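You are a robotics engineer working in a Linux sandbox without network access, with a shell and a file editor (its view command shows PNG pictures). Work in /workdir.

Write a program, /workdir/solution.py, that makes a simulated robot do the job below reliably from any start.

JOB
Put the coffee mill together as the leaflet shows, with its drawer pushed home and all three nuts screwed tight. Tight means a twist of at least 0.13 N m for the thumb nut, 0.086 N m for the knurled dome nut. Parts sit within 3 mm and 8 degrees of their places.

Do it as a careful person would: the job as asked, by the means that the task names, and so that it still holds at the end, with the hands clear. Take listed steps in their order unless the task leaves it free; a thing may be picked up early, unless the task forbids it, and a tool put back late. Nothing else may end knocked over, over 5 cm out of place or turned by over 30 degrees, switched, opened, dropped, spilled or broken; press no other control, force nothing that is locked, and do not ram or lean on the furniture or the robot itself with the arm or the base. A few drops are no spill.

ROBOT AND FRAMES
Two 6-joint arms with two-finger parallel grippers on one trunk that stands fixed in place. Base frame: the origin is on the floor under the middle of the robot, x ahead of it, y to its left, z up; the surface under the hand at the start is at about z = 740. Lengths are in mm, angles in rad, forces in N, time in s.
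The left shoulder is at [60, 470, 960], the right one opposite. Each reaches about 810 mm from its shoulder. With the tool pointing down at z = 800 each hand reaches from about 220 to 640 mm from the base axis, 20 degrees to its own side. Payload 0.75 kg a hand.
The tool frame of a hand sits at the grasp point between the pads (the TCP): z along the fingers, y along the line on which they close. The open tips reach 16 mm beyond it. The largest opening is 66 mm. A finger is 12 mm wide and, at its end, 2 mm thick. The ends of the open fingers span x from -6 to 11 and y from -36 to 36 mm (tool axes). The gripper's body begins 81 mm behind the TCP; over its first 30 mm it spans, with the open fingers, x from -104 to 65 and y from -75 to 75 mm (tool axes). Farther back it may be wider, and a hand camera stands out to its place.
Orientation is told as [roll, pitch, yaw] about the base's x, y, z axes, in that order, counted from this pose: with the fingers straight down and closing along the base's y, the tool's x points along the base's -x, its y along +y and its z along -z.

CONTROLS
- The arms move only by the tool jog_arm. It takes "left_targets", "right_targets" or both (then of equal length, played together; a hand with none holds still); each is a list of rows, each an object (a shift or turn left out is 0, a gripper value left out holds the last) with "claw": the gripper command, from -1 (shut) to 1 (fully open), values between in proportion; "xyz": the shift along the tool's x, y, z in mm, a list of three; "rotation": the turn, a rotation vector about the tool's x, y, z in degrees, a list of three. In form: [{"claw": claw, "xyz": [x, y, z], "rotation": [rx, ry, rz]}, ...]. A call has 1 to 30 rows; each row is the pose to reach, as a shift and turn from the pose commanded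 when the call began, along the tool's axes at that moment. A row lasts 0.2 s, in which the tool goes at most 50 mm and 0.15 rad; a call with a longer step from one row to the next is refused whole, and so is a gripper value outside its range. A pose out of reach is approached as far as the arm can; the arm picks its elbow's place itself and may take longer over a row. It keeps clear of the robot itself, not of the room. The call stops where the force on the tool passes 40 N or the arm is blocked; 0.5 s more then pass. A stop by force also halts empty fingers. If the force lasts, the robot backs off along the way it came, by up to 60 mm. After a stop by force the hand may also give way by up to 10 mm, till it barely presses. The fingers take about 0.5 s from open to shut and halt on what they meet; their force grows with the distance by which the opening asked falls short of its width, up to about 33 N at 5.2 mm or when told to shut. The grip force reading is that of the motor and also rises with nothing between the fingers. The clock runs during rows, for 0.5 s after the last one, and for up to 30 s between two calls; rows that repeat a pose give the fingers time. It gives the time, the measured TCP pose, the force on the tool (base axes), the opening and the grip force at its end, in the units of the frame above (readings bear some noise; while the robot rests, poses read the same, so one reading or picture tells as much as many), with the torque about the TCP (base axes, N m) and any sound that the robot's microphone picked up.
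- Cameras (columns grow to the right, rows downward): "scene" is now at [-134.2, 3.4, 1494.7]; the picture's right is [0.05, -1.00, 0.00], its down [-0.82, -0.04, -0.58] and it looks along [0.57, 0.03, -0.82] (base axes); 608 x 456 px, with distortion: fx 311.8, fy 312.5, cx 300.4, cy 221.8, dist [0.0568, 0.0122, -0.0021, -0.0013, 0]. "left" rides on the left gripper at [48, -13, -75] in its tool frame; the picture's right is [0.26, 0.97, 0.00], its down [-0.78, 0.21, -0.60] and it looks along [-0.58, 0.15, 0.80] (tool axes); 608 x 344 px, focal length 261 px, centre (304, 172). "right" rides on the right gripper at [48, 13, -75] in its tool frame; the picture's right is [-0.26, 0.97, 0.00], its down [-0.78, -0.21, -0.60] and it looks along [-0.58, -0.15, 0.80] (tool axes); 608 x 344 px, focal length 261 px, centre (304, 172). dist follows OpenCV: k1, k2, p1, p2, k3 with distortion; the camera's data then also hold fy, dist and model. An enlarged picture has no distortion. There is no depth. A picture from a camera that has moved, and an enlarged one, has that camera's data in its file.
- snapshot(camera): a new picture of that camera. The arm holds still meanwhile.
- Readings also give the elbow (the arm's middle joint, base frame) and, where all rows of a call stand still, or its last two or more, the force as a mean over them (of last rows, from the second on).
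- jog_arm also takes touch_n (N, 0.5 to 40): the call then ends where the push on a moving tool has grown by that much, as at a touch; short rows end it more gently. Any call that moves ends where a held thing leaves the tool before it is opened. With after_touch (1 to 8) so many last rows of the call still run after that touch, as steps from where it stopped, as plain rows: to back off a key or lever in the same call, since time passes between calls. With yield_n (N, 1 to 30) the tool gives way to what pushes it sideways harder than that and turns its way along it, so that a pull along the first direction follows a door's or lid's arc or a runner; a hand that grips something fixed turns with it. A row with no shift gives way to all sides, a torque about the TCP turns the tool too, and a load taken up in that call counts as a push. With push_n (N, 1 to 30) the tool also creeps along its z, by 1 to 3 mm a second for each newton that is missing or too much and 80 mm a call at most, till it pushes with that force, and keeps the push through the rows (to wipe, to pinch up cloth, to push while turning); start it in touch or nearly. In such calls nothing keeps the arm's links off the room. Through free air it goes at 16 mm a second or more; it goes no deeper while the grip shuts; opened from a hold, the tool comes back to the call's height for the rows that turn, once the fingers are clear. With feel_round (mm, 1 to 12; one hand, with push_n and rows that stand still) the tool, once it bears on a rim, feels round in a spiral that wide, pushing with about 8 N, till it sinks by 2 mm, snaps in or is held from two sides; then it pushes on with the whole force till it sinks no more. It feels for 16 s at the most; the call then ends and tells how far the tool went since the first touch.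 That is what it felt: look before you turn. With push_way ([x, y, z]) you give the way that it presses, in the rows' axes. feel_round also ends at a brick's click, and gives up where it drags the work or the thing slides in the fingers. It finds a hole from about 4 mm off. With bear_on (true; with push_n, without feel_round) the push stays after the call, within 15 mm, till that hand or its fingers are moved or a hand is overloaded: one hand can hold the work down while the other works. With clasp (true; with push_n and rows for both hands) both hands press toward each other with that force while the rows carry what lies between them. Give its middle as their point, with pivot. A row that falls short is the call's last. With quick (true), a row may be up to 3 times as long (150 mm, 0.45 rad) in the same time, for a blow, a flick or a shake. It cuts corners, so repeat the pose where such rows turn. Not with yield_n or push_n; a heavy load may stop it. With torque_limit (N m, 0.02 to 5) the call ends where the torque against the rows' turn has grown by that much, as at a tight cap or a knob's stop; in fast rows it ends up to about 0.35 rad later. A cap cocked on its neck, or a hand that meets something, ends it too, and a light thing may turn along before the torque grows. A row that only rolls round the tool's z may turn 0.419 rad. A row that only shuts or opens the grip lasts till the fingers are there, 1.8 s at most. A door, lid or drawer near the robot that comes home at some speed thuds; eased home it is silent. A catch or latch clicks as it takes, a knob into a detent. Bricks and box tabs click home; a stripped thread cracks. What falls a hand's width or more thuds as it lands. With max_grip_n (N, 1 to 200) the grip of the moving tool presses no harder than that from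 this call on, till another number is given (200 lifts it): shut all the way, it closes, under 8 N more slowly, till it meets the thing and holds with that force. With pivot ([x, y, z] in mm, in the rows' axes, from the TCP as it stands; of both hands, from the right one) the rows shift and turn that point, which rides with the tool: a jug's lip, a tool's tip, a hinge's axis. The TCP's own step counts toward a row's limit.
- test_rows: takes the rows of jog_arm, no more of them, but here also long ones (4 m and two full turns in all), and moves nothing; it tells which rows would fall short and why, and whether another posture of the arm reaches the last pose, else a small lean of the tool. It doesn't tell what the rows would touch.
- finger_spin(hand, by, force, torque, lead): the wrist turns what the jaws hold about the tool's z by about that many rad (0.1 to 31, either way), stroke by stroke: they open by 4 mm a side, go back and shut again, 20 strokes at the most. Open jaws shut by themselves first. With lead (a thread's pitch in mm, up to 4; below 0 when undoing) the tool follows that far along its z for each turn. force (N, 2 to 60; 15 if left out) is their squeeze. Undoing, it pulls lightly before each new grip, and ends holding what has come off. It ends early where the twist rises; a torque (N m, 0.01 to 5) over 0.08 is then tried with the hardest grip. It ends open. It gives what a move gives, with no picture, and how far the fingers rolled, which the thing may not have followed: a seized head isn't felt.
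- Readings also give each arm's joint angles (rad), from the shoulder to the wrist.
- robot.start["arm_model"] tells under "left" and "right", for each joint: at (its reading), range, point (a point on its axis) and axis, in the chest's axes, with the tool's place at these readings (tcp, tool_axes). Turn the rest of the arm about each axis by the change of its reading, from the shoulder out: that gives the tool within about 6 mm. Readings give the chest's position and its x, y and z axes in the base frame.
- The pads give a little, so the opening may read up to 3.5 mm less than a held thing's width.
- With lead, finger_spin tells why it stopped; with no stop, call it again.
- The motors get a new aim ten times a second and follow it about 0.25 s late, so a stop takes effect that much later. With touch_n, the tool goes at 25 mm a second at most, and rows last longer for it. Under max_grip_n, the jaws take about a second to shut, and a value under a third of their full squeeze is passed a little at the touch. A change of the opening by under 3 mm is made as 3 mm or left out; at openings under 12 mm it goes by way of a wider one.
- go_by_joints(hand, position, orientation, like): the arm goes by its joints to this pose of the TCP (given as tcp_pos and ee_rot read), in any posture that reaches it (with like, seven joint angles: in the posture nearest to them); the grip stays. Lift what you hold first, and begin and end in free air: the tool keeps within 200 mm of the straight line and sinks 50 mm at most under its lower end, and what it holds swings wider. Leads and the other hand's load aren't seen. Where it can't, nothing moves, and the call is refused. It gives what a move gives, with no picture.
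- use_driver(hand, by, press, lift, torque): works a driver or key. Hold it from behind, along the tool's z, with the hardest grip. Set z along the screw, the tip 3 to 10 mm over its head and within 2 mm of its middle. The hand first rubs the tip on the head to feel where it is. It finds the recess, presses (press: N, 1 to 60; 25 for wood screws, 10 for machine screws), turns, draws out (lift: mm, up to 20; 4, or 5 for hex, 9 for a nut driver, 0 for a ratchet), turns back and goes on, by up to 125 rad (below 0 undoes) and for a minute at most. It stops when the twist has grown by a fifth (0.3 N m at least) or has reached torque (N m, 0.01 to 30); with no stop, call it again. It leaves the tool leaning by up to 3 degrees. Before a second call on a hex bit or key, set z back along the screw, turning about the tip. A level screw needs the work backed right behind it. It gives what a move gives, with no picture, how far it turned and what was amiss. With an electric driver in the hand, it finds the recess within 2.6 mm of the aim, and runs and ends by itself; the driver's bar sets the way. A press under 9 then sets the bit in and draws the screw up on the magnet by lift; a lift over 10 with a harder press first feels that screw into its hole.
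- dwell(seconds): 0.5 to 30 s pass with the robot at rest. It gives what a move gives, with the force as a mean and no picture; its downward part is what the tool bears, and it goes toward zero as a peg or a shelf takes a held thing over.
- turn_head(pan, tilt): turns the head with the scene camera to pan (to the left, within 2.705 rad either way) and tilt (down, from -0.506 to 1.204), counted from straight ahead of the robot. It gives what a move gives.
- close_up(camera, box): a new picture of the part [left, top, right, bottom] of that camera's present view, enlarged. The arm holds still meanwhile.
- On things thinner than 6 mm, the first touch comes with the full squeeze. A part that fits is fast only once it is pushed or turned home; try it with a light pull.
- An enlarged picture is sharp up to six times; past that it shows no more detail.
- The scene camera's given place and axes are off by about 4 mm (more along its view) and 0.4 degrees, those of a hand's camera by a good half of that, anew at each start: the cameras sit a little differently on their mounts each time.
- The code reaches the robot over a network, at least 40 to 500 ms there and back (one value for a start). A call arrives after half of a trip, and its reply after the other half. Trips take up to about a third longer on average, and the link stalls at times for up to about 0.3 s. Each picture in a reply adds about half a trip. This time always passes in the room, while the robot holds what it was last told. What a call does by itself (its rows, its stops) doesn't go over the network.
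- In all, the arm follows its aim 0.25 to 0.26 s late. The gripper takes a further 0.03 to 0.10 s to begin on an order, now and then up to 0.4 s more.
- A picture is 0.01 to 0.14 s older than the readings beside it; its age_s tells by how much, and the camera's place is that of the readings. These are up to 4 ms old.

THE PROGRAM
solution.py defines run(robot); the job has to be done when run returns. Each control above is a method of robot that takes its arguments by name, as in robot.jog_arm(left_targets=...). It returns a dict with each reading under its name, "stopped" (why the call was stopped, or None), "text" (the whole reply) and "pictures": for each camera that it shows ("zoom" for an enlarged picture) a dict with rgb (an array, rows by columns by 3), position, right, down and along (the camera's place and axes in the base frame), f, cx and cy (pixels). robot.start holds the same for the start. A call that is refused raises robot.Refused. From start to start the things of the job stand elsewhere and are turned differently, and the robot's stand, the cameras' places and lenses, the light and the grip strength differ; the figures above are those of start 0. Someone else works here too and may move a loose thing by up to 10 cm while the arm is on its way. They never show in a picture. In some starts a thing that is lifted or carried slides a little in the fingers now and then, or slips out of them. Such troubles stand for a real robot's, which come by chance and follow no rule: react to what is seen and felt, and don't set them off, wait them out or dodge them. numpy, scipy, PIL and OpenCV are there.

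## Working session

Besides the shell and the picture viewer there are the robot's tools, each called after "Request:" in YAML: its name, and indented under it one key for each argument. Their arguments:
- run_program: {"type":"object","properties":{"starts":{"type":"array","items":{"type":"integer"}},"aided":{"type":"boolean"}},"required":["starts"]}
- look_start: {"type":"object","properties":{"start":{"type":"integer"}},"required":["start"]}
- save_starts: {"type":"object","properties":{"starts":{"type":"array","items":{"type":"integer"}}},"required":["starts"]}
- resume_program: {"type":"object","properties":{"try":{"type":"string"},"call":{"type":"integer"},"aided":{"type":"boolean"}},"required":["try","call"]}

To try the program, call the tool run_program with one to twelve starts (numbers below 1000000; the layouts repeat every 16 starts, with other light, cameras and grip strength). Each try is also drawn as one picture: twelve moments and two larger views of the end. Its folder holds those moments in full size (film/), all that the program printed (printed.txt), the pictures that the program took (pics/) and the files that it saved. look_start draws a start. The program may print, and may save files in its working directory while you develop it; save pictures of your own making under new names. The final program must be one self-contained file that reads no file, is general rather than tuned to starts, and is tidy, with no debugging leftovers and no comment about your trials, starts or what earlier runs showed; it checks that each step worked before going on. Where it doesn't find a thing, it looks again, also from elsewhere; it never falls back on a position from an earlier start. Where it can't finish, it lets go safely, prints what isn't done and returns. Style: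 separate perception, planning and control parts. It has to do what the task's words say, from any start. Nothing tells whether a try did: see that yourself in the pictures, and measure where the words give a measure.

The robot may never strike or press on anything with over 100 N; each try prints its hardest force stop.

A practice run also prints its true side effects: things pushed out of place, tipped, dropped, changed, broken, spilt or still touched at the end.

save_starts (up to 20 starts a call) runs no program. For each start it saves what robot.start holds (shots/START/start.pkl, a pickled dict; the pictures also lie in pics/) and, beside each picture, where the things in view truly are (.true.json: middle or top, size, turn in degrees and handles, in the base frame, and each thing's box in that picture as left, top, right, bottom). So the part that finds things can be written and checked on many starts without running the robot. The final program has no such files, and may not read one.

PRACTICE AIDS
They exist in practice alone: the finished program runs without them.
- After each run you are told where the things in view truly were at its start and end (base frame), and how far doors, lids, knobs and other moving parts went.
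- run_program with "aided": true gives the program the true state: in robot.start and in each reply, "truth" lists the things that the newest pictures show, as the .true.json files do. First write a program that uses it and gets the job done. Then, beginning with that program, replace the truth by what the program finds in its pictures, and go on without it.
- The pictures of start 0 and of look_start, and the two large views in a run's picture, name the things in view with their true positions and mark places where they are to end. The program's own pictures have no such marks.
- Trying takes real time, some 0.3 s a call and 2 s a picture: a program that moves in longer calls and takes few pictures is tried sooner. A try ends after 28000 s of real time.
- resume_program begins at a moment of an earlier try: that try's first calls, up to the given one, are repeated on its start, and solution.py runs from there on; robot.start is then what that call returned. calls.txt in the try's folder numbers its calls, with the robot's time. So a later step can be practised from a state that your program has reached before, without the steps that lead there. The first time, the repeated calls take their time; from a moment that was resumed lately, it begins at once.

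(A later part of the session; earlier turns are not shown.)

```bash
cd /workdir && cat src/h_job.py
```

```text
# =============================================================================
# Control: both hands at the bench.
# =============================================================================

BOX_DOUBT = doubt([8.0, 8.0, 0.3], [0.05, 0.05, 3.0])


class Job:
    """The hands with what is known of the bench, and the sightings that tie them together."""

    def __init__(self, robot):
        self.link = Link(robot)
        self.hands = {name: Hand(self.link, name) for name in ("left", "right")}
        self.arms = {name: hand.arm for name, hand in self.hands.items()}
        self.bench, self.failures = Bench(self.link), 0

    def holder(self, name):
        """The hand that holds a part of a kind, if one does."""
        return next((hand for hand in self.hands.values() if hand.load and hand.load.kind.name == name), None)

    def park(self, hand):
        goal = shift(300.0, 470.0 * np.sign(hand.arm.shoulder[1]), 1080.0) @ TOOL_DOWN
        if length(gap(hand.pose, goal)[:3]) > 30:
            hand.travel_to(goal, self.bench.room(), opening=None if hand.load else FULL_OPENING)

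    def make_way(self, hand):
        for other in self.hands.values():
            if other is not hand:
                self.park(other)

    def park_both(self):
        self.make_way(None)

    def look_round(self):
        self.park_both()
        self.bench.photograph()
        self.bench.survey([hand.load for hand in self.hands.values() if hand.load])

    def sight_box(self, hand, reach, spread=BOX_DOUBT, view=None, screens=(), without=None):
        """Measures where the box is, and with that how the hand stands."""
        box = self.bench.box
        view = view or hand.look()
        shape = [(BOX, HERE), *(part.body for part in self.bench.fitted if part is not without)]
        fit = hand.locate(view, shape, level(box.pose), spread, reach, screens)
        if fit.score < 0.35:
            raise Trouble("the box is not where it was")
        box.pose = fit.pose
        return view

    def sight_part(self, hand, thing, reach, spread):
        view = hand.look(apply(thing.pose, thing.kind.mesh.corners), reach + 4.0)
        fit = hand.locate(view, thing.kind.shape, thing.pose, spread, reach, self.bench.bodies(thing), thing.kind.least)
        if fit.score < thing.kind.least:
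            raise Trouble(f"the {thing.kind.name} is not where it was")
        thing.pose = thing.kind.unrolled(fit.pose)

    def look_at(self, spot, screens=()):
        """Brings a hand's camera over a spot, and gives that hand."""
        name, pose = plan_viewpoint(self.arms, spot, 210.0, self.bench.room(), screens)
        self.make_way(self.hands[name])
        self.hands[name].travel_to(pose, self.bench.room(), opening=FULL_OPENING)
        return self.hands[name]

    def sight_loose(self, hand, kind, pose, eye):
        """Looks closely at a part that seems, from an eye, to lie at a pose. Gives how well it fits, and the part."""
        guesses = list_guesses(kind, pose, eye)
        view = hand.look([apply(guess, kind.mesh.corners) for guess in guesses], 18.0)
        fit = fit_guesses(view, kind, guesses, self.bench.bodies())
        thing = Thing(kind, kind.unrolled(fit.pose))
        self.bench.set_down(thing, view.eye)
        print("  CLOSE", round(fit.score, 2), fit.count, np.round(apply(fit.pose, kind.mesh.middle)), np.round(thing.middle), round(tilt_of(fit.pose)))  #dev
        return fit.score, thing

    def search(self, kind):
        """Looks for a loose part with the hands' cameras, from one place after another, until it is clearly seen.
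        A find that the head's camera has made too counts for more."""
        bench, guess = self.bench, self.bench.nearest(kind.name)
        bench.loose = [thing for thing in bench.loose if thing is not guess]
        finds, clear = [(kind.least + 0.05, None)], kind.least + 0.17
        if guess:
            score, thing = self.sight_loose(self.look_at(guess.middle, bench.bodies()), kind, guess.pose, bench.head[:3, 3])
            finds.append((score + 0.12 * (score > kind.least), thing))
        for spot in plan_search(bench, guess):
            if max(score for score, _ in finds) > clear:
                break
            hand = self.look_at(spot, bench.bodies())
            view = hand.look(spot + rectangle(SCAN, SCAN, 0.0))
            fit = bench.scan(view, kind, spot)
            print("  SCAN", hand.name, np.round(spot), round(fit.score, 2), np.round(apply(fit.pose, kind.mesh.middle)), round(tilt_of(fit.pose)))  #dev
            if fit.score > 0.2:
                finds.append(self.sight_loose(hand, kind, fit.pose, view.eye))
        _, thing = max(finds, key=lambda find: find[0])
        if thing is None:
            raise Trouble(f"no {kind.name} is in sight")
        bench.loose.append(thing)

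    def sight_work(self, hand, reach=4.0, margin=None):
        """Measures, in one picture, how the part sits in the hand and where the box is."""
        view = hand.look() if margin is None else hand.look(apply(hand.carried, hand.load.kind.mesh.corners), margin)
        hand.locate_load(view, self.bench.bodies() if reach < 10 else ())
        self.sight_box(hand, reach, view=view, screens=[(hand.load.kind.mesh, hand.carried)])

    def sight_crank(self):
        """Finds with the head's camera which way the crank points, in degrees from the box's x."""
        bench, crank = self.bench, self.bench.part("crank")
        view = bench.camera.close_up(bench.head, apply(bench.box.pose, [*circle(95.0, CRANK_Z + 36), *circle(100.0, 0.0)]))
        rest = [(BOX, HERE), *(part.body for part in bench.fitted if part is not crank)]
        box = fit_near([view], rest, bench.box.pose, doubt([3, 3, 3], 0.3), 8.0).pose
        guesses = [box @ upright(0.0, 0.0, CRANK_Z, yaw_of(crank.pose) + angle) for angle in range(-40, 41, 4)]
        fit = fit_best(view, crank.kind.shape, guesses, doubt(1.0, [1.0, 1.0, 3.0]), 2.5, [(mesh, box @ pose) for mesh, pose in rest])
        if fit.score < 0.25:
            raise Trouble("the crank is not in sight")
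        crank.pose = upright(0.0, 0.0, CRANK_Z, yaw_of(inverse(box) @ fit.pose))
        print("  crank at %.1f (base %.1f) %.2f" % (yaw_of(crank.pose), yaw_of(fit.pose), fit.score))  #dev
        return yaw_of(crank.pose)

    def sight_fitted(self, hand, part, spread, margin=None, backwards=()):
        """Fits a part where it should sit in the mill, else at some shifts from there, and gives its pose in the box's frame."""
        bench, mesh = self.bench, part.kind.mesh
        view = hand.look() if margin is None else hand.look(apply(bench.box.pose @ part.pose, mesh.corners), margin)
        self.sight_box(hand, 6.0, view=view, screens=[(mesh, bench.box.pose @ part.pose)], without=part)
        box = bench.box.pose
        others = [(BOX, box), *((other.kind.mesh, box @ other.pose) for other in bench.fitted if other is not part)]
        fit = fit_near([view], part.kind.shape, box @ part.pose, spread, 5.0, others, (0.0,))
        if fit.score < 0.45 and len(backwards):
            other = fit_best(view, part.kind.shape, [box @ shift(back) @ part.pose for back in backwards], spread, 4.0, others)
            fit = other if other.score > fit.score + 0.08 else fit
        fit.pose = inverse(box) @ fit.pose
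        return fit


def pick(job, hand, thing, grip):
    """Takes a loose part and lifts it clear."""
    bench, kind = job.bench, thing.kind
    job.make_way(hand)
    hand.travel_to(backed(thing.pose @ grip.pose, STAND_OFF), bench.room(), opening=FULL_OPENING)
    job.sight_part(hand, thing, 20.0, thing.stance.doubt([5, 5, 2], 4.0, 6.0))
    hand.line(backed(thing.pose @ grip.pose, 24.0))
    job.sight_part(hand, thing, 4.0, thing.stance.doubt(1.5, 2.0, 3.0))
    tool = thing.pose @ grip.pose
    hand.settle(backed(tool, 24.0), (grip.opening - grip.width) / 5, way=tool[:3, 2], tries=3)
    hand.line(backed(tool, 12.0), 6.0, opening=grip.opening)
    hand.line(tool, 5.0)
    hand.settle(tool, 0.7)
    held = inverse(hand.pose) @ thing.pose
    opening = hand.grip(0.0)
    print("  opening", opening, g6(tool, hand.pose), hand.reading("grip_force"))  #dev
    if not grip.holds(opening):
        hand.release(grip.opening)
        raise Trouble(f"the {kind.name} is not between the fingers")
    hand.load, hand.hold = Thing(kind, shift(0.0, -apply(held, grip.point)[1], 0.0) @ held), grip
    bench.loose.remove(thing)
    hand.line(raised(hand.pose, max(25.0, 10.0 + bench.room().depth_of(thing.body))), 6.0)
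    hand.locate_load(hand.look(apply(hand.carried, kind.mesh.corners), 12.0))
    print("  held", g6(inverse(grip.pose), hand.load.pose), hand.opening)  #dev


def put_down(job, hand, rests, onward=0.0):
    """Puts what a hand holds on the table, in the best of some poses."""
    bench, kind = job.bench, hand.load.kind
    cost, number = plan_place(hand.arm, hand.load.pose, rests, bench.room(), hand.opening + 14.0, onward)
    print("PUT", kind.name, np.round(rests[number][:3, 3]), round(yaw_of(rests[number])), round(tilt_of(rests[number])), cost)  #dev
    if cost == np.inf:
        raise Trouble(f"there is no room to put the {kind.name} down")
    job.make_way(hand)
    hand.travel_to(hand.tool_for(raised(rests[number], 25.0)), bench.room())
    hand.locate_load(hand.look(apply(hand.carried, kind.mesh.corners), 12.0))
    hand.line(hand.tool_for(raised(rests[number], 6.0)), 6.0)
    hand.line(hand.tool_for(raised(rests[number], -4.0)), 2.0)
    print("  put", g6(rests[number], hand.carried), hand.reading("wrist_force"))  #dev
    bench.loose.append(Thing(kind, shift(gap(rests[number], hand.carried)[:3] * [1, 1, 0]) @ rests[number]))
    hand.release(hand.opening + 14.0)


def take(job, name, goals):
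    """The hand that holds a part of a kind, and the number of the goal that it can bring it to.
    Where no grip suits both ends of the way, or a hold has failed twice, the part is put down in between and taken anew."""
    bench, arms, kind = job.bench, job.arms, KINDS[name]
    if not job.holder(name) and (job.failures or not bench.nearest(name)):
        job.search(kind)
    if job.holder(name) and job.failures == 2:
        put_down(job, job.holder(name), *plan_rests(arms, kind, goals, bench.room()))
    for bearable in (14.0, 20.0, 30.0, 60.0):
        hand = job.holder(name)
        if hand is None:
            thing = bench.nearest(name)
            room = bench.room(thing)
            choice = plan_pick(arms, thing, GRIPS[name], goals, room)
            if choice[0] > bearable:
                rests, onward = plan_rests(arms, kind, goals, room)
                detour = plan_pick(arms, thing, GRIPS[name] + SPARE_GRIPS.get(name, []), rests, room, onward)
                choice = min(choice, detour, key=lambda one: one[0])
            if choice[1] is None:
                raise Trouble(f"no hand can take the {name}")
            hand = job.hands[choice[1]]
            print("PICK", name, hand.name, round(tilt_of(thing.pose @ choice[2].pose @ TOOL_DOWN)), round(choice[0], 1))  #dev
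            pick(job, hand, thing, choice[2])
        cost, number = plan_place(hand.arm, hand.load.pose, goals, bench.room(), hand.opening)
        if cost < bearable and hand.hold in GRIPS[name]:
            return hand, number
        put_down(job, hand, *plan_rests(arms, kind, goals, bench.room()))
    raise Trouble(f"the {name} cannot be brought to its place")


DITHERS = [ORIGIN, ORIGIN, *circle(1.2, 0, 3), *circle(2.2, 0, 5)]
HEX_DITHERS = (0, 20, -20, 10, -10, 30, 0, 20, -20, 30)
DRAWER_DITHERS = ((0.0, 0.0), (0.0, 0.0), (0.0, 1.5), (1.2, 0.5), (-1.2, 0.5), (0.0, -1.2))
BLOCKED_N = 6.5


class Insertion:
    """A part in a hand on its way into its place."""

    def __init__(self, job, hand, step, place):
        self.job, self.hand, self.step, self.place, self.load = job, hand, step, place, hand.load

    def aim(self, distance, off=HERE):
        """The tool's pose that holds the part so far short of its place."""
        return self.hand.tool_for(self.job.bench.box.pose @ self.step.short_of(self.place @ off, distance))

    def standing(self, off=HERE):
        """How far the part is beside its way, and how far short of its place."""
        return self.step.miss(self.place @ off, inverse(self.job.bench.box.pose) @ self.hand.carried)

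    def come(self, off=HERE):
        """Brings the part before its way in. The hopper would hide the box there, so that is first sighted from aside."""
        job, hand, start = self.job, self.hand, self.aim(self.step.above, off)
        job.make_way(hand)
        if self.step.name == "hopper":
            across = unit(start[:3, 1] * [1, 1, 0]) * 80.0
            aside = min(shift(across) @ start, shift(-across) @ start, key=lambda pose: strain(hand.arm, pose))
            hand.travel_to(aside, job.bench.room())
            job.sight_work(hand, 15.0)
            hand.line(self.aim(self.step.above, off))
            job.sight_work(hand, 6.0)
        else:
            hand.travel_to(start, job.bench.room())
            job.sight_work(hand, 15.0)

    def feed(self, distance, off=HERE):
        """Moves the part a little, and tells how it then stands."""
        hand = self.hand
        hand.nudge(self.aim(distance, off), apply(hand.load.pose, self.step.point), self.job.bench.box.pose[:3, :3] @ self.step.way)
        print("  feed %.1f" % distance, np.round(self.standing(off), 1), hand.reading("wrist_force"))  #dev
        return self.standing(off)

    def line_up(self, gate, off):
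        """Brings the part straight before a gate."""
        if not gate + 4.0 < self.standing()[1] < gate + 14.0:
            self.hand.line(self.aim(gate + 10.0, off), 6.0)
        self.feed(min(self.standing()[1], gate + 8.0), off)
        self.job.sight_work(self.hand, margin=22.0)
        beside, short = self.standing(off)
        for _ in range(8):
            if beside < 0.8 and short < gate + 4.0:
                break
            beside, short = self.feed(max(short - 2.5, gate + 2.5) if short > gate + 2.5 else max(short, gate + 0.7), off)

    def enter(self, gate):
        """Passes a gate. Where the part bears on the rim, it is lifted and tried a little aside."""
        on_hex = self.step.name == "crank" and gate == self.step.gates[-1]
        for dither, angle in zip(DITHERS, HEX_DITHERS):
            off = turn(Z, angle) if on_hex else shift(dither)
            self.line_up(gate, off)
            (beside, short), pushes, rim = self.standing(off), 0, -np.inf
            for _ in range(9):
                beside, short = self.feed(short if pushes or (beside > 1.4 and short > gate - 1) else short - 2.5, off)
                if short < gate - 2.5:
                    self.place = self.place @ off if on_hex else self.place
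                    return
                if self.hand.reading("wrist_force")[2] > BLOCKED_N:
                    pushes, rim = pushes + 1, short
                elif short < rim - 1.2:
                    pushes, rim = 0, -np.inf
                if pushes == 2 or (pushes and beside < 0.6):
                    break
            print("  BLOCKED", self.step.name, gate)  #dev
        raise Trouble(f"the {self.step.name} does not go in")

    def go_home(self):
        """Passes the gates and lowers the part until it bears."""
        for _ in range(3):
            for gate in self.step.gates:
                if self.standing()[1] > gate - 2.5:
                    self.enter(gate)
            self.hand.line(self.aim(-1.0), 4.0)
            for _ in range(3):
                if self.standing()[1] < 1.5 or self.hand.reading("wrist_force")[2] > BLOCKED_N:
                    break
                self.feed(-1.0)
            self.job.sight_work(self.hand, margin=22.0)
            print("  seen", np.round(self.standing(), 1), self.hand.reading("wrist_force"))  #dev
            if self.standing()[1] < 2.8:
                return
        raise Trouble(f"the {self.step.name} does not go home")

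    def slide_in(self):
        """Brings the drawer into its opening and half way home. Where it meets the wall, it is tried a little aside."""
        for aside, up in DRAWER_DITHERS:
            for distance, height in ((105.0, 5.0), (100.0, 4.0), (96.5, 2.5), (93.5, 1.0), (91.5, 0.3), (88.5, 0.3), (84.5, 0.3)):
                self.feed(distance, shift(aside, 0.0, height + up))
                if distance == 100.0:
                    self.job.sight_work(self.hand)
            self.hand.line(self.aim(79.0, shift(Z * 0.5)), 3.0)
            self.job.sight_work(self.hand, 9.0)
            if self.standing()[1] < 84.0:
                self.hand.line(self.aim(48.0, shift(Z)), 5.0)
                self.job.sight_work(self.hand, 9.0)
                return
            print("  BLOCKED drawer", self.standing())  #dev
            self.hand.line(self.aim(102.0, shift(Z * 2.0)), 5.0)
        raise Trouble("the drawer does not go in")

    def carry_out(self, action):
        """Does an action with the part, and takes the hand clear if that goes wrong. A part that slips out may fall into its place."""
        try:
            action()
        except Trouble:
            if self.hand.load:
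                self.hand.line(self.aim(self.step.above), 6.0)
            else:
                self.let_go()
            raise

    def let_go(self):
        """Opens the hand and draws it back. From now on the part counts as fitted."""
        hand, kind = self.hand, self.load.kind
        held = inverse(self.job.bench.box.pose) @ hand.pose @ self.load.pose
        place = self.place @ turn(Z, yaw_of(inverse(self.place) @ held) if kind.name in ("spindle", "crank") else 0.0)
        if kind.name == "drawer":
            place = self.step.short_of(place, self.step.miss(place, held)[1])
        self.job.bench.fitted.append(Thing(kind, place @ CRANK_DROOP if kind.name == "crank" else place))
        hand.release(hand.hold.width + 14.0)


class Screwing:
    """A hand that turns a nut down its thread, stroke by stroke."""

    def __init__(self, job, nut, thread):
        self.job, self.nut, self.thread = job, nut, thread
        self.seat = np.r_[nut.pose[:2, 3], thread.seat]
        name, self.stance = plan_strokes({name: job.arms[name] for name in thread.hands}, job.bench.box.pose, self.seat, thread)
        self.hand, self.width, self.idle = job.hands[name], GRIPS[nut.kind.name][0].width, []

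    def tool(self, angle):
        return self.job.bench.box.pose @ self.stance @ turn(Z, angle, PIVOT)

    def come(self):
        """Brings the open fingers round the nut."""
        job, hand = self.job, self.hand
        hand.travel_to(backed(self.tool(0.0), 50.0), job.bench.room(), opening=FULL_OPENING)
        job.sight_box(hand, 15.0)
        hand.line(backed(self.tool(0.0), 20.0))
        job.sight_box(hand, 5.0)
        hand.line(backed(self.tool(0.0), 12.0), 6.0, opening=self.width + 16.0)
        hand.line(self.tool(0.0), 5.0)
        hand.settle(self.tool(0.0), 0.9, PIVOT)
        hand.grip(self.width + 7.0)

    def height(self):
        """Looks how far the nut stands over its seat, and sets the hand round it anew."""
        hand = self.hand
        hand.roll(self.tool(0.0), PIVOT, quick=True)
        hand.grip(self.width + 16.0)
        fit = self.job.sight_fitted(hand, self.nut, doubt([0.5, 0.5, 3.0], 0.7), 30.0)
        if fit.score < 0.25:
            raise Trouble(f"the {self.nut.kind.name} is not on its thread")
        self.nut.pose = shift(*self.seat[:2], fit.pose[2, 3])
        print("  off", g6(self.tool(0.0), hand.pose))  #dev
        hand.settle(self.tool(0.0), 1.5, PIVOT)
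        hand.grip(self.width + 7.0)
        print("  height %.1f" % (fit.pose[2, 3] - self.seat[2]), np.round(self.idle[-6:], 2))  #dev
        return fit.pose[2, 3] - self.seat[2]

    def take_hold(self, angle):
        for _ in range(3):
            self.hand.roll(self.tool(angle), PIVOT, quick=True)
            if length(self.hand.miss(self.tool(angle), PIVOT)[:3]) > 3.0:
                print("  crept", g6(self.tool(angle), self.hand.pose))  #dev
                self.hand.settle(self.tool(angle), 1.8, PIVOT, tries=3)
            if -4.0 < self.hand.grip(0.0) - self.width < 2.0:
                return
            print("  MISSED", self.hand.opening, g6(self.tool(angle), self.hand.pose))  #dev
            self.hand.grip(self.width + 7.0)
            self.height()
        raise Trouble(f"the {self.nut.kind.name} is not between the fingers")

    def stroke(self):
        """Turns the nut on by a quarter, and tells whether it went freely."""
        self.take_hold(-STROKE)
        free = self.hand.roll(self.tool(STROKE), PIVOT, torque_limit=0.1)["stopped"] is None
        self.idle += [self.hand.twist] if free else []
        self.hand.grip(self.width + 7.0)
        return free

    def tighten(self):
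        """Turns the nut on in small steps up to the wanted twist, and gives the twist that it bore."""
        friction, twists, borne = np.median(self.idle or [0.1]), [], 0.0
        self.take_hold(-26.0)
        for angle in np.arange(-20.0, 31.0, 5.0):
            self.hand.roll(self.tool(angle), PIVOT)
            twists.append(self.hand.twist - friction)
            borne = max(borne, sum(twists[-3:]) / 3)
            if borne >= self.thread.wanted or self.hand.opening < self.width - 4.0:
                break
        print("  twists", np.round(twists, 2), round(friction, 3), self.hand.opening)  #dev
        self.hand.grip(self.width + 7.0)
        return borne

    def screw_down(self):
        """Runs the nut down, and tightens it when it bears on its seat."""
        for _ in range(12):
            free = all(self.stroke() for _ in range(7))
            if self.height() < 3.0 and not free:
                twists = [self.tighten()]
                while len(twists) < 4 and 0.05 < twists[-1] < self.thread.wanted:
                    twists.append(self.tighten())
                if max(twists) >= self.thread.least + 0.04:
                    return
        raise Trouble(f"the {self.nut.kind.name} does not come tight")

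    def turn_spindle(self, angle):
        """Turns the tight nut, and with it the spindle and the crank, by up to a stroke to the left."""
        half = np.clip(angle / 2, -STROKE, STROKE)
        self.take_hold(half)
        self.hand.roll(self.tool(-half), PIVOT, rows_each=2)
        self.hand.grip(self.width + 7.0)
        return 2 * half

    def leave(self):
        self.hand.roll(self.tool(0.0), PIVOT, quick=True)
        self.hand.grip(self.width + 16.0)
        self.hand.line(backed(self.hand.pose, 50.0))
```

```bash
cd /workdir && cat src/i_steps.py src/j_run.py
```

```text
# =============================================================================
# Control: the steps of the job.
# =============================================================================


def get_bearings(job):
    """Measures the cameras' and joints' errors, and finds the parts and the front of the box."""
    bench = job.bench
    for hand in job.hands.values():
        hand.find_mount()
    job.look_round()
    surveyed, places, views = bench.box.pose, [], []
    for hand in job.hands.values():
        bench.box.pose = level(surveyed)
        hand.travel_to(plan_viewpoint({hand.name: hand.arm}, apply(bench.box.pose, Z * 50), 190.0, bench.room())[1], bench.room())
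        view = job.sight_box(hand, 45.0, doubt([12.0, 12.0, 0.3], [0.05, 0.05, 0.7]))
        places.append(bench.box.pose)
        views.append((view, bench.box.pose))
        job.park(hand)
    bench.box.pose = surveyed
    bench.aim_head(between(*places, 0.5))
    bench.box.pose = level(between(*places, 0.5))
    bench.survey()
    views.append((bench.plan, bench.box.pose))
    if sum(opening_shows(view, box) - opening_shows(view, box @ turn(Z, 180)) for view, box in views) < 0:
        bench.box.pose = bench.box.pose @ turn(Z, 180)


def empty_hands(job):
    for hand in job.hands.values():
        if hand.load:
            put_down(job, hand, list_rests(hand.load.kind, job.bench.room()))


def move_box(job, within=12.0):
    """Slides the empty box to where both hands reach it, with its opening to the left."""
    bench = job.bench
    for leeway in np.linspace(within, 30.0, 6):
        box = level(bench.box.pose)
        way = plan_box_way(box, Room(bench.bodies(bench.box) + bench.boards))
        miss = gap(box, way[-1])
        if length(miss[:2]) < leeway and abs(np.degrees(miss[5])) < leeway / 2:
            return
        empty_hands(job)
        name, grip, stroke = plan_box_stroke(job.arms, way, bench.room(bench.box))
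        if name is None:
            raise Trouble("no hand can take the box")
        hand = job.hands[name]
        job.make_way(hand)
        hand.travel_to(backed(box @ grip.pose, STAND_OFF), bench.room(), opening=grip.opening)
        job.sight_box(hand, 20.0)
        hand.line(backed(bench.box.pose @ grip.pose, 20.0))
        job.sight_box(hand, 6.0)
        hand.settle(backed(bench.box.pose @ grip.pose, 18.0), 1.0)
        hand.line(bench.box.pose @ grip.pose, 6.0)
        hand.settle(bench.box.pose @ grip.pose, 1.5)
        hand.grip(0.0)
        held = inverse(level(bench.box.pose)) @ hand.pose
        path = [hand.joints_for(pose @ held) for pose in stroke[1:]]
        for part in np.array_split(path, 1 + len(path) // 20):
            if hand.play(part)["stopped"]:
                break
        bench.box.pose = level(hand.pose @ inverse(held))
        hand.grip(grip.opening)
        hand.line(backed(hand.pose, 45.0))
        job.sight_box(hand, 15.0)
    raise Trouble("the box does not come to its place")


def fit_drawer(job, step):
    """Slides the drawer half way in. One that has slipped out on that way is looked for anew."""
    bench, place = job.bench, step.places[0]
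    bench.fitted.clear()
    move_box(job, 30.0)
    hand, _ = take(job, "drawer", [bench.box.pose @ step.short_of(place, 46.0)])
    insertion = Insertion(job, hand, step, place)
    insertion.come(shift(Z * 6.0))
    insertion.carry_out(insertion.slide_in)
    print("  drawer", g6(place, inverse(bench.box.pose) @ hand.carried), hand.reading("wrist_force"))  #dev
    insertion.let_go()


def push_drawer(job, step):
    """Pushes the drawer with a fingertip on either side of its knob, until it is seen to be home."""
    bench, hand, place = job.bench, job.hands["left"], step.places[0]
    drawer = bench.part("drawer")

    def before(pose, distance, height=0.0):
        return raised(bench.box.pose @ step.short_of(pose, distance) @ DRAWER_PUSH.pose, height)

    job.make_way(hand)
    hand.travel_to(before(drawer.pose, 45.0, 15.0), bench.room(), opening=FULL_OPENING)
    job.sight_box(hand, 15.0, without=drawer, screens=[(DRAWER, bench.box.pose @ drawer.pose)])
    for enough, beyond in ((1.0, 3.5), (1.5, 5.5), (2.0, 7.5), (2.5, None)):
        fit = job.sight_fitted(hand, drawer, doubt([0.5, 3, 0.5], 0.5), backwards=np.outer(np.arange(-60.0, 60.0, 4.0), Y))
        print("  CHECK drawer", g6(place, fit.pose), round(fit.score, 2))  #dev
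        if fit.score < 0.3:
            raise Trouble("the drawer is not in sight")
        short = step.miss(place, fit.pose)[1]
        drawer.pose = place if short < enough else step.short_of(place, short)
        if short < enough:
            return
        if beyond:
            hand.line(before(drawer.pose, 20.0), opening=DRAWER_PUSH.opening)
            hand.settle(before(drawer.pose, 16.0), 1.5)
            hand.line(before(place, 8.0), 6.0)
            hand.line(before(place, -beyond), 2.0)
            hand.line(before(place, 45.0, 15.0), opening=FULL_OPENING)
            drawer.pose = place
    raise Trouble("the drawer does not go home")


def lower_part(job, step):
    """Takes a part and lowers it into its place, and gives the hand that did it."""
    bench, places = job.bench, plan_places(step, job.bench)
    hand, number = take(job, step.name, [bench.box.pose @ place for place in places])
    insertion = Insertion(job, hand, step, places[number])
    insertion.come()
    insertion.carry_out(insertion.go_home)
    insertion.let_go()
    return hand


def fit_part(job, step):
    """Sees to it that a part sits in its place. One that is seen to hang on its way there is taken out again."""
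    bench = job.bench
    heights, play = ([-3.0, -6.0], 2.5) if step.thread else (step.gates, 4.0)
    for _ in range(3):
        if len(bench.fitted) > STEPS.index(step):
            hand, margin, least = job.look_at(apply(bench.box.pose, bench.fitted[-1].middle)), 50.0, 0.4
            job.sight_box(hand, 20.0, without=bench.fitted[-1])
        else:
            hand, margin, least = lower_part(job, step), None, 0.25
        part = bench.fitted[-1]
        fit = job.sight_fitted(hand, part, doubt([2.0, 2.0, 1.5], 2.0), margin, np.outer(heights, Z))
        print("  CHECK", step.name, g6(part.pose, fit.pose), round(fit.score, 2))  #dev
        beside, short = step.miss(part.pose, fit.pose)
        if fit.score >= least and beside < play and short < 6.5 and tilt_of(inverse(part.pose) @ fit.pose) < 8.0:
            return
        bench.fitted.remove(part)
        if fit.score < least:
            raise Trouble(f"the {step.name} is not seen in its place")
        bench.loose.append(Thing(part.kind, bench.box.pose @ fit.pose))
    raise Trouble(f"the {step.name} does not stay in its place")


def screw_thumb_nut(job, step):
    if job.failures:
        fit_part(job, step)
    screwing = Screwing(job, job.bench.part(step.name), step.thread)
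    job.make_way(screwing.hand)
    screwing.come()
    try:
        screwing.screw_down()
    finally:
        screwing.leave()


def screw_dome_nut(job, step):
    """The spindle turns freely, so the left hand stands in the crank's way meanwhile."""
    bench, left = job.bench, job.hands["left"]
    if job.failures:
        fit_part(job, step)
    left.travel_to(raised(backed(plan_block(bench.box.pose), 80.0), 30.0), bench.room(), opening=FULL_OPENING)
    job.sight_box(left, 30.0)
    left.line(backed(plan_block(bench.box.pose), 50.0))
    job.sight_box(left, 8.0)
    left.grip(0.0)
    left.line(plan_block(bench.box.pose), 8.0)
    left.settle(plan_block(bench.box.pose), 2.5)
    screwing = Screwing(job, bench.part(step.name), step.thread)
    try:
        screwing.come()
        bench.part("crank").pose = upright(0.0, 0.0, CRANK_Z, BLOCK_HEADING + 14.0 - yaw_of(bench.box.pose))
        screwing.screw_down()
    finally:
        screwing.leave()
        left.line(backed(shift(left.pose[:3, 1] * -8.0) @ left.pose, 70.0))
        job.park(left)


def point_crank(job, step):
    """Turns the crank to the side that the leaflet shows."""
    crank, screwing = job.bench.part("crank"), Screwing(job, job.bench.part(step.name), step.thread)
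    angle = -job.sight_crank()
    screwing.come()
    try:
        for _ in range(6):
            crank.pose = turn(Z, screwing.turn_spindle(angle)) @ crank.pose
            angle = -job.sight_crank()
            if abs(angle) < 2.0:
                return
    finally:
        screwing.leave()
    if abs(angle) > 6.0:
        raise Trouble("the crank does not stay where it is turned")

# =============================================================================
# The job.
# =============================================================================

TRIES = 5
TASKS = [("find the parts", get_bearings, None), ("bring the box within reach", move_box, None),
         ("put in the drawer", fit_drawer, STEPS[0]), ("push the drawer home", push_drawer, STEPS[0]),
         ("put in the ring burr", fit_part, STEPS[1]), ("put in the spindle", fit_part, STEPS[2]),
         ("put on the hopper", fit_part, STEPS[3]),
         ("put on the first thumb nut", fit_part, STEPS[4]), ("tighten the first thumb nut", screw_thumb_nut, STEPS[4]),
         ("put on the second thumb nut", fit_part, STEPS[5]), ("tighten the second thumb nut", screw_thumb_nut, STEPS[5]),
         ("put on the crank", fit_part, STEPS[6]),
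         ("put on the dome nut", fit_part, STEPS[7]), ("tighten the dome nut", screw_dome_nut, STEPS[7]),
         ("turn the crank as the leaflet shows", point_crank, STEPS[7]),
         ("see that the drawer is still home", push_drawer, STEPS[0])]


def attempt(job, name, action, step):
    """Does a task. After trouble it looks at the whole bench again and starts the task anew."""
    for failures in range(TRIES):
        job.failures = failures
        try:
            if failures:
                job.look_round()
            action(job, *([step] if step else []))
            return True
        except Trouble as trouble:
            print(f"Could not {name}: {trouble}.")
            on_trouble(job)  #dev
    return False


def work(job, tasks):
    for number, task in enumerate(tasks):
        if not attempt(job, *task):
            return [name for name, _, _ in tasks[number:]]
        on_done(job, task[0])  #dev
    return []


def run(robot):
    job = Job(robot)
    undone = work(job, TASKS)
    for action in (empty_hands, Job.park_both):
        try:
            action(job)
        except Trouble as trouble:
            print(f"Could not clear the hands: {trouble}.")
    print("Not done: " + ", ".join(undone) + "." if undone else "The coffee mill is put together.")
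```

```bash
cd /workdir && cat src/d_survey.py src/d_cameras.py
```

```text
# =============================================================================
# Perception: finding the parts on the table.
# =============================================================================


def ring_of(radius, z, n=6):
    return circle(radius, z, n).tolist()


def lying(mesh, degrees):
    """The pose in which a round part lies on z = 0, with its top towards x."""
    pose = turn(Y, degrees)
    return shift(0.0, 0.0, -apply(pose, mesh.corners)[:, 2].min()) @ pose


class Stance:
    """A way that a part rests: its pose, after how many degrees it looks the same, whether it may be tipped, and spots of its colours."""

    def __init__(self, period, tips, pose=HERE, **spots):
        self.period, self.tips, self.pose = period, tips, pose
        self.spots = [(colour, np.array(point, float)) for colour, points in spots.items() for point in points]

    def centred(self, mesh):
        """The pose with the part's middle over the origin."""
        return shift(-apply(self.pose, mesh.middle) * [1, 1, 0]) @ self.pose

    def doubt(self, mm, lean, yaw):
        return doubt(mm, [*[lean if self.tips else 0.5] * 2, yaw if self.period else 0.01])


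class Kind:
    """A sort of part: its shape, its stances, and how far it may twist and slide between the fingers."""

    def __init__(self, name, mesh, *stances, twist=0.0, slide=12.0, least=0.33):
        self.name, self.mesh, self.shape, self.stances = name, mesh, [(mesh, HERE)], stances
        self.twist, self.slide, self.least = twist, slide, least

    def stance_at(self, pose):
        return self.stances[-1 if tilt_of(pose) > 50 else 0]

    def unrolled(self, pose):
        """The same pose, but with the x of a round part that lies pointing down."""
        return pose if self.stance_at(pose) is self.stances[0] else pose @ turn(Z, heading(-pose[2, :2]))


KINDS = {kind.name: kind for kind in (
    Kind("box", BOX, Stance(360, False, red=[[x, y, LID_Z] for x in (-64, 0, 64) for y in (-64, 0, 64) if x or y],
                            brass=[[STUD_XY, STUD_XY, 95], [-STUD_XY, -STUD_XY, 95]], steel=ring_of(11, POCKET_Z, 4))),
    Kind("hopper", HOPPER, Stance(180, True, brass=ring_of(38, 40, 8) + [[x, 0, 3] for x in (-75, -55, 55, 75)]), twist=3.0),
    Kind("ring", RING, Stance(60, True, steel=ring_of(19.5, 23, 12))),
    Kind("crank", CRANK, Stance(360, True, steel=[[0, 0, 8], [20, 0, 3], [35, 0, 3], [50, 0, 3]], red=[[80, 0, 18], [80, 0, 30]]),
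         twist=3.0),
    Kind("drawer", DRAWER, Stance(360, True, red=[[x, -35, 36] for x in (-24, -12, 0, 12, 24)], brass=[[0, -50, 24]],
                                  plain=[[x, y, 30] for x in (-26, 26) for y in (10, 50)])),
    Kind("spindle", SPINDLE, Stance(60, False, steel=ring_of(5, 24, 4) + [[0, 0, 33]], plain=ring_of(25, 24, 4)),
         Stance(360, True, lying(SPINDLE, 96.7), steel=[[0, -7, 19], [0, 7, 19], *([0, 0, z] for z in (19, 30, 45, 60, 75, 90))],
                plain=[[0, y, z] for y in (-18, 18) for z in (50, 80)]), twist=3.0, slide=36.0),
    Kind("thumb nut", THUMB_NUT, Stance(0, False, brass=ring_of(6.5, 15) + [[0, 0, 5], [0, 0, 10]], plain=ring_of(24, 8)),
         Stance(180, False, lying(THUMB_NUT, 90), brass=[[0, y, z] for y in (-5, 5) for z in (4, 12)],
                plain=[[0, -24, 8], [0, 24, 8], [0, 0, -18], [0, 0, 34]])),
    Kind("dome nut", DOME_NUT, Stance(0, False, chrome=ring_of(4, 18, 4), plain=ring_of(22, 12)),
         Stance(360, False, lying(DOME_NUT, 90), chrome=[[-8, y, z] for y in (-3, 3) for z in (7, 13)],
                plain=[[0, -24, 10], [0, 24, 10], [0, 0, -15], [0, 0, 36]]), least=0.18))}
BOARDS = {"left": Mesh(block((-120, 120), (-95, 95), (0, 9.5))), "right": Mesh(block((-120, 120), (-105, 105), (0, 9.5)))}
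TABLE_X, TABLE_Y = (200.0, 790.0), (-500.0, 560.0)
FARTHEST_X = 715.0
PLAN_SCALE = 0.7
SCAN = np.array([-170.0, 170.0])


def ramp(value, low, high):
    return np.clip((value - low) / (high - low), 0.0, 1.0)


def colour_maps(view):
    """How much each pixel looks like each material, judged against the table. Paper and the robot count as plain."""
    light = np.log(view.rgb.astype(np.float32) + 8.0)
    light -= np.median(light[::2, ::2].reshape(-1, 3), axis=0)
    warm, yellow, dark = light[..., 0] - light[..., 1], light[..., 1] - light[..., 2], -light.mean(2)
    grey = ramp(-warm, 0.08, 0.17) * ramp(-yellow, 0.08, 0.2)
    maps = {"brass": ramp(yellow, 0.2, 0.42)}
    maps["red"] = ramp(warm, 0.04, 0.12) * ramp(dark, 0.15, 0.35) * (1 - maps["brass"])
    maps["steel"] = np.maximum(ramp(dark, 0.35, 0.7) * ramp(-warm, -0.06, 0.04), grey)
    maps["chrome"] = grey * ramp(-dark, -0.7, -0.4)
    sheets = cv2.morphologyEx((grey > 0.5).astype(np.uint8), cv2.MORPH_OPEN, np.ones((15, 31), np.uint8))
    sheets = cv2.dilate(cv2.morphologyEx(sheets, cv2.MORPH_CLOSE, np.ones((1, 151), np.uint8)), np.ones((7, 75), np.uint8))
    maps = {colour: shares * (1 - sheets) for colour, shares in maps.items()}
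    maps["plain"] = 1 - np.max(list(maps.values()), axis=0)
    return maps


def covered(view, mesh, pose):
    """The pixels that a body takes up."""
    mask = np.zeros(view.rgb.shape[:2], np.uint8)
    for face in np.round(view.project(apply(pose, mesh.faces))).astype(np.int32):
        cv2.fillConvexPoly(mask, face, 1)
    return cv2.dilate(mask, np.ones((3, 3), np.uint8)) > 0


class Survey:
    """What stands where in a plan view. Things that have been found hide what is looked for later."""

    GRID = 3.0

    def __init__(self, plan):
        self.plan, self.coarse, self.bodies = plan, plan.halved(), []
        self.colours = colour_maps(self.coarse)

    def add(self, mesh, pose, beneath=False):
        """Takes a body's colours out of the search. Of one that may be beneath what is looked for, only the wood's."""
        self.bodies.append((mesh, pose))
        mask = covered(self.coarse, mesh, pose)
        for colour in ("red", "plain") if beneath else self.colours:
            self.colours[colour][mask] = 0.7 if colour == "plain" else 0.0

    def guesses(self, kind, stance, level):
        """The poses at which the colours fit best."""
        maps = {colour: cv2.GaussianBlur(shares, (0, 0), 1.25) for colour, shares in self.colours.items()}
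        size = (int((FARTHEST_X - TABLE_X[0]) / self.GRID), int((TABLE_Y[1] - TABLE_Y[0]) / self.GRID))
        cells = np.array([[0, 0], [100, 0], [0, 100]], np.float32)
        period, peaks = max(stance.period, 1.0), []
        for yaw in np.arange(0.0, period, 10.0):
            first = upright(TABLE_X[0], TABLE_Y[0], level, yaw) @ stance.pose
            own, plain = [], []
            for colour, point in stance.spots:
                pixels = self.coarse.project(apply(first, point) + np.c_[cells, np.zeros(3)] * self.GRID)
                warp = cv2.getAffineTransform(cells, pixels.astype(np.float32))
                shares = cv2.warpAffine(maps[colour], warp, size, flags=cv2.INTER_LINEAR | cv2.WARP_INVERSE_MAP)
                (plain if colour == "plain" else own).append(shares)
            match = np.mean(own, axis=0) * (0.3 + 0.7 * np.mean(plain, axis=0) if plain else 1.0)
            for row, column in zip(*np.nonzero((match >= cv2.dilate(match, np.ones((9, 9)))) & (match > 0.25))):
                peaks.append((match[row, column], yaw, shift(column * self.GRID, row * self.GRID, 0.0) @ first))
        kept = []
        for match, yaw, pose in sorted(peaks, key=lambda peak: -peak[0]):
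            middle = apply(pose, kind.mesh.middle)
            if all(length(middle - apply(other, kind.mesh.middle)) > 20 or abs(wrap(yaw - its, period)) > 25 for _, its, other in kept):
                kept.append((match, yaw, pose))
                if len(kept) == (12 if period == 360 else 8):
                    break
        return [(match, pose) for match, _, pose in kept]

    def slid(self, kind, pose, reach):
        """How well the outline matches at its best shift within reach mm, and the pose there."""
        middle = apply(pose, kind.mesh.middle)
        outline = Outline(self.plan, [(kind.mesh, pose)], self.bodies, 6.0, 150)
        match, offset = self.plan.edge_map.best_shifts(outline, reach / PLAN_SCALE)[0]
        there = self.plan.on_level(self.plan.project(middle) + offset, middle[2])
        return match * min(len(outline) / 20, 1.0), shift(there - middle) @ pose

    def refined(self, kind, stance, pose):
        """Turns and tips a guess for as long as its outline matches better."""
        match, pose = self.slid(kind, pose, 8 + kind.mesh.radius / 3)
        for degrees in (10.0, 10.0, 5.0, 5.0, 2.5):
            middle = apply(pose, kind.mesh.middle)
            ways = [*([Z, -Z] if stance.period else []), *(circle(1, 0, 8) if stance.tips else [])]
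            tried = [self.slid(kind, turn(way, degrees, middle) @ pose, 8 + kind.mesh.radius / 6) for way in ways]
            match, pose = max([(match, pose), *tried], key=lambda one: one[0])
        return match, pose

    def find(self, kind, level=(TABLE_Z + BOARD_Z) / 2):
        """The best fit of a kind of part that rests at about a height. Its score is 0 where there is none."""
        fits = [(0.0, Fit(HERE))]
        for stance in kind.stances:
            starts = [(colours, *self.refined(kind, stance, guess)) for colours, guess in self.guesses(kind, stance, level)]
            for colours, _, pose in sorted(starts, key=lambda start: -start[1] - 0.2 * start[0])[:4]:
                spread = stance.doubt([8, 8, 6 if kind.mesh is BOX else 1], 4.0, 6.0)
                fit = fit_pose([self.plan], kind.shape, pose, spread, screens=self.bodies, reaches=(12, 8, 6, 4, 3, 3))
                fit.pose = kind.unrolled(fit.pose)
                fits.append((fit.score + 0.3 * colours - (0.0 if stance is kind.stances[0] else 0.12), fit))
        return max(fits, key=lambda fit: fit[0])[1]

    def find_mill(self, shape, last):
        """The box with what is fitted to it, turned the same way round as it last was."""
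        fits = [] if last is None else [fit_near([self.plan], shape, last, doubt([10, 10, 3], [0.3, 0.3, 4]), 30.0)]
        if not fits or fits[0].score < 0.5:
            fits.append(self.find(KINDS["box"], TABLE_Z))
            if last is not None and abs(wrap(yaw_of(fits[-1].pose) - yaw_of(last))) > 90:
                fits[-1].pose = fits[-1].pose @ turn(Z, 180)
        if max(fit.score for fit in fits) < 0.25:
            raise Trouble("the box is not in sight")
        return max(fits, key=lambda fit: fit.score)

    def find_board(self, side):
        mesh, fits = BOARDS[side], []
        edges = EdgeMap(self.plan, 4)
        for yaw in range(-12, 13, 2):
            pose = upright(540.0, 230.0 if side == "left" else -190.0, TABLE_Z, yaw)
            match, offset = edges.best_shifts(Outline(self.plan, [(mesh, pose)], (), 10.0, 150), 230)[0]
            there = self.plan.on_level(self.plan.project(pose[:3, 3]) + offset, TABLE_Z)
            fits.append((match, shift(there - pose[:3, 3]) @ pose))
        pose = max(fits, key=lambda fit: fit[0])[1]
        return fit_pose([self.plan], [(mesh, HERE)], pose, doubt([8, 8, 0.3], [0.1, 0.1, 3]), screens=self.bodies)


def list_guesses(kind, pose, eye):
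    """The poses that a part may truly have which was seen from afar at a pose.
    A nut's stance and heading are easily mistaken; another part may stand on something, or lean."""
    middle, height = apply(pose, kind.mesh.middle), apply(pose, kind.mesh.corners)[:, 2].min()
    if "nut" in kind.name:
        return [upright(*middle[:2], height, yaw) @ stance.centred(kind.mesh)
                for stance in kind.stances for yaw in range(0, max(stance.period, 1), 15)]
    leans, towards = [HERE, *(turn(way, 14.0, middle) for way in circle(1, 0, 8))], (eye - middle) / (eye - middle)[2]
    return [shift(towards * rise) @ lean @ pose for rise in (0.0, 9.0, 18.0) for lean in leans]


def fit_guesses(view, kind, guesses, screens):
    """The best fit near any of some guesses, with each stance given its chance."""
    groups = [[guess for guess in guesses if kind.stance_at(guess) is stance] for stance in kind.stances]
    fits = [fit_best(view, kind.shape, group, doubt([5, 5, 4], [4, 4, 8]), 15.0, screens) for group in groups if group]
    return max(fits, key=lambda fit: fit.score)


def opening_shows(view, box):
    """Above 0 where a view shows the drawer's dark opening at the box's -y, below 0 where it shows a plain wall."""
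    xs, zs = (grid.ravel() for grid in np.meshgrid(np.arange(-56.0, 57.0, 2.0), np.arange(13.0, 40.0, 2.0)))
    points = apply(box, np.stack([xs, np.full(len(xs), -60.5), zs], 1))
    pixels = view.project(points)
    seen = view.holds(pixels) & ~view.hidden(points, [(BOX, box), *view.screens])
    facing = unit(view.eye - points.mean(0)) @ -box[:3, 1]
    inner, outer = seen & (np.abs(xs) < 25), seen & (np.abs(xs) > 34)
    if facing < 0.1 or min(inner.sum(), outer.sum()) < 15:
        return 0.0
    light = cv2.remap(view.rgb.mean(2).astype(np.float32), pixels[None].astype(np.float32), None, cv2.INTER_LINEAR)[0] + 5
    return facing * (np.log(np.percentile(light[outer], 30) / np.percentile(light[inner], 30)) - 0.35)


class Thing:
    def __init__(self, kind, pose):
        self.kind, self.pose = kind, pose

    @property
    def body(self):
        return self.kind.mesh, self.pose

    @property
    def middle(self):
        return apply(self.pose, self.kind.mesh.middle)

    @property
    def stance(self):
        return self.kind.stance_at(self.pose)


SURVEY_ORDER = ("hopper", "ring", "crank", "drawer", "spindle", "thumb nut", "dome nut")


class Bench:
    """What is known to be where: the box, the parts that are fitted to it, the loose parts and the boards."""

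    def __init__(self, link):
        self.link, self.camera, self.head = link, Camera(link, "scene", link.robot.start["pictures"]["scene"]), None
        self.box, self.fitted, self.loose, self.boards, self.cups = None, [], [], [], []
        self.views, self.plan = [], None

    @property
    def mill(self):
        """The box with what is fitted to it, as a shape."""
        return [(BOX, HERE), *(part.body for part in self.fitted)]

    def bodies(self, without=None):
        mill = [] if self.box is None or without is self.box else [(mesh, self.box.pose @ place) for mesh, place in self.mill]
        return [*mill, *(thing.body for thing in self.loose if thing is not without), *self.cups]

    def part(self, name):
        """The part of a kind that was fitted last."""
        return [part for part in self.fitted if part.kind.name == name][-1]

    def nearest(self, name):
        """The loose part of a kind that is nearest to the box, if there is one."""
        things = [thing for thing in self.loose if thing.kind.name == name]
        return min(things, key=lambda thing: length(thing.middle - self.box.middle), default=None)

    def room(self, without=None):
        return Room(self.bodies(without), self.boards)

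    def photograph(self):
        if self.head is None:
            self.link.call("turn_head", pan=0.0, tilt=0.85)
            self.head = View(self.link.call("snapshot", camera="scene")["pictures"]["scene"]).pose
        xs, ys = np.linspace(*TABLE_X, 3), np.linspace(TABLE_Y[0] + 25, TABLE_Y[1] - 25, 4)
        self.views = [self.camera.close_up(self.head, rectangle(xs[i:], ys[k:], TABLE_Z), 12.0)
                      for i in range(2) for k in range(3)]

    def survey(self, held=()):
        """Finds everything in the newest photographs, but for the things that are held."""
        for view in self.views:
            view.pose = self.head
        self.plan = plan_view(self.views, (TABLE_X[0] - 10, TABLE_X[1] + 40), TABLE_Y, PLAN_SCALE)
        survey = Survey(self.plan)
        self.box = Thing(KINDS["box"], level(survey.find_mill(self.mill, self.box and self.box.pose).pose))
        for mesh, place in self.mill:
            survey.add(mesh, self.box.pose @ place)
        self.loose = []
        for name in SURVEY_ORDER:
            for _ in range(1 + (name == "thumb nut") - sum(part.kind.name == name for part in (*self.fitted, *held))):
                fit = survey.find(KINDS[name])
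                if fit.score > 0.25:
                    self.loose.append(Thing(KINDS[name], fit.pose))
                    survey.add(KINDS[name].mesh, fit.pose)
        self.boards = [(BOARDS[side], survey.find_board(side).pose) for side in BOARDS]
        for thing in self.loose:
            self.set_down(thing, self.plan.eye)
        self.cups = self.cups or [(CUP, thing.pose) for thing in self.loose if thing.kind.name == "spindle" and tilt_of(thing.pose) < 50]
        self.plan.forget()

    def scan(self, view, kind, spot):
        """The best fit of a kind of part round a spot in a hand's view. The spot is on the table or on the box's lid."""
        view.rgb = np.where(covered(view, *view.screens[0])[..., None], np.median(view.rgb, axis=(0, 1)), view.rgb).astype(np.uint8)
        survey = Survey(plan_view([view], spot[0] + SCAN, spot[1] + SCAN, PLAN_SCALE))
        if spot[2] > BOARD_Z:
            survey.add(*self.box.body, beneath=True)
        for body in self.bodies()[1 if spot[2] > BOARD_Z else 0:]:
            survey.add(*body)
        return survey.find(kind, spot[2])

    def set_down(self, thing, eye):
        """Moves a thing along the line of sight until it rests on the table or a board, unless it is far above them."""
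        ray, room = thing.middle - eye, Room([], self.boards)
        skin = apply(thing.pose, thing.kind.mesh.skin)
        for drop in np.arange(-12.0, 10.0):
            step = ray * drop / -ray[2]
            if (skin[:, 2] + step[2] - room.floor(skin + step, -3.0)).min() < 0.5:
                thing.pose = shift(step) @ thing.pose
                return

    def aim_head(self, box):
        """Corrects the head camera's axes so that it sees the box where the hands do."""
        eye, lid = self.head[:3, 3], Z * LID_Z
        seen, felt = unit(apply(self.box.pose, lid) - eye), unit(apply(box, lid) - eye)
        self.head = spin(np.cross(seen, felt), eye) @ self.head

# =============================================================================
# Perception: the cameras.
# =============================================================================


class Camera:
    """Takes enlarged pictures of places, given in the frame of the camera's pose."""

    def __init__(self, link, name, picture):
        self.link, self.name = link, name
        self.size = np.array(picture["rgb"].shape[1::-1], float)
        self.matrix = np.array([[picture["f"], 0, picture["cx"]], [0, picture.get("fy", picture["f"]), picture["cy"]],
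                                [0, 0, 1.0]])
        self.distortion = np.asarray(picture.get("dist", np.zeros(5)), float)

    def close_up(self, pose, points=None, margin=0.0):
        """A view that holds the points, with a margin in mm; without points, the widest one."""
        low, high = np.zeros(2), self.size
        if points is not None:
            local = apply(inverse(pose), points).reshape(-1, 3)
            local[:, 2] = np.maximum(local[:, 2], 20.0)
            pixels = cv2.projectPoints(local, np.zeros(3), np.zeros(3), self.matrix, self.distortion)[0][:, 0]
            pad = margin * self.matrix[0, 0] / local[:, 2:]
            low, high = np.clip((pixels - pad).min(0), 0, self.size), np.clip((pixels + pad).max(0), 0, self.size)
        span = self.size * np.clip(((high - low) / self.size).max(), 1 / 6, 1.0)
        corner = np.clip((low + high - span) / 2, 0, self.size - span)
        box = [int(round(value)) for value in (*corner, *(corner + span))]
        view = View(self.link.call("close_up", camera=self.name, box=box)["pictures"]["zoom"])
        view.pose = pose
        return view


def plan_view(views, xs, ys, scale):
    """Joins views from one point into one that looks straight down, with scale mm a pixel on the table."""
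    eye = views[0].eye
    size = (int((ys[1] - ys[0]) / scale), int((xs[1] - xs[0]) / scale))
    plan = View({"rgb": np.zeros((size[1], size[0], 3), np.uint8), "f": (eye[2] - TABLE_Z) / scale,
                 "cx": (ys[1] - eye[1]) / scale, "cy": (xs[1] - eye[0]) / scale,
                 "right": -Y, "down": -X, "along": -Z, "position": eye})
    total, weight = np.zeros(plan.rgb.shape, np.float32), np.full(plan.rgb.shape[:2], 1e-6, np.float32)
    corners = (np.array([[2, 2], [3, 2], [3, 3], [2, 3]]) * size / 5).astype(np.float32)
    for view in views:
        seen = view.project(plan.on_level(corners, TABLE_Z)).astype(np.float32)
        warp = cv2.getPerspectiveTransform(seen, corners)
        ramps = [np.maximum(np.minimum(np.arange(n), np.arange(n)[::-1]) - 2.0, 0.0) for n in view.size]
        share = cv2.warpPerspective((np.minimum.outer(ramps[1], ramps[0]) ** 3).astype(np.float32), warp, size)
        total += cv2.warpPerspective(view.rgb, warp, size, flags=cv2.INTER_CUBIC) * share[..., None]
        weight += share
    plan.rgb = np.clip(total / weight[..., None] + 0.5, 0, 255).astype(np.uint8)
    plan.rgb[weight < 0.5] = np.median(views[0].rgb, axis=(0, 1))
    return plan
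```

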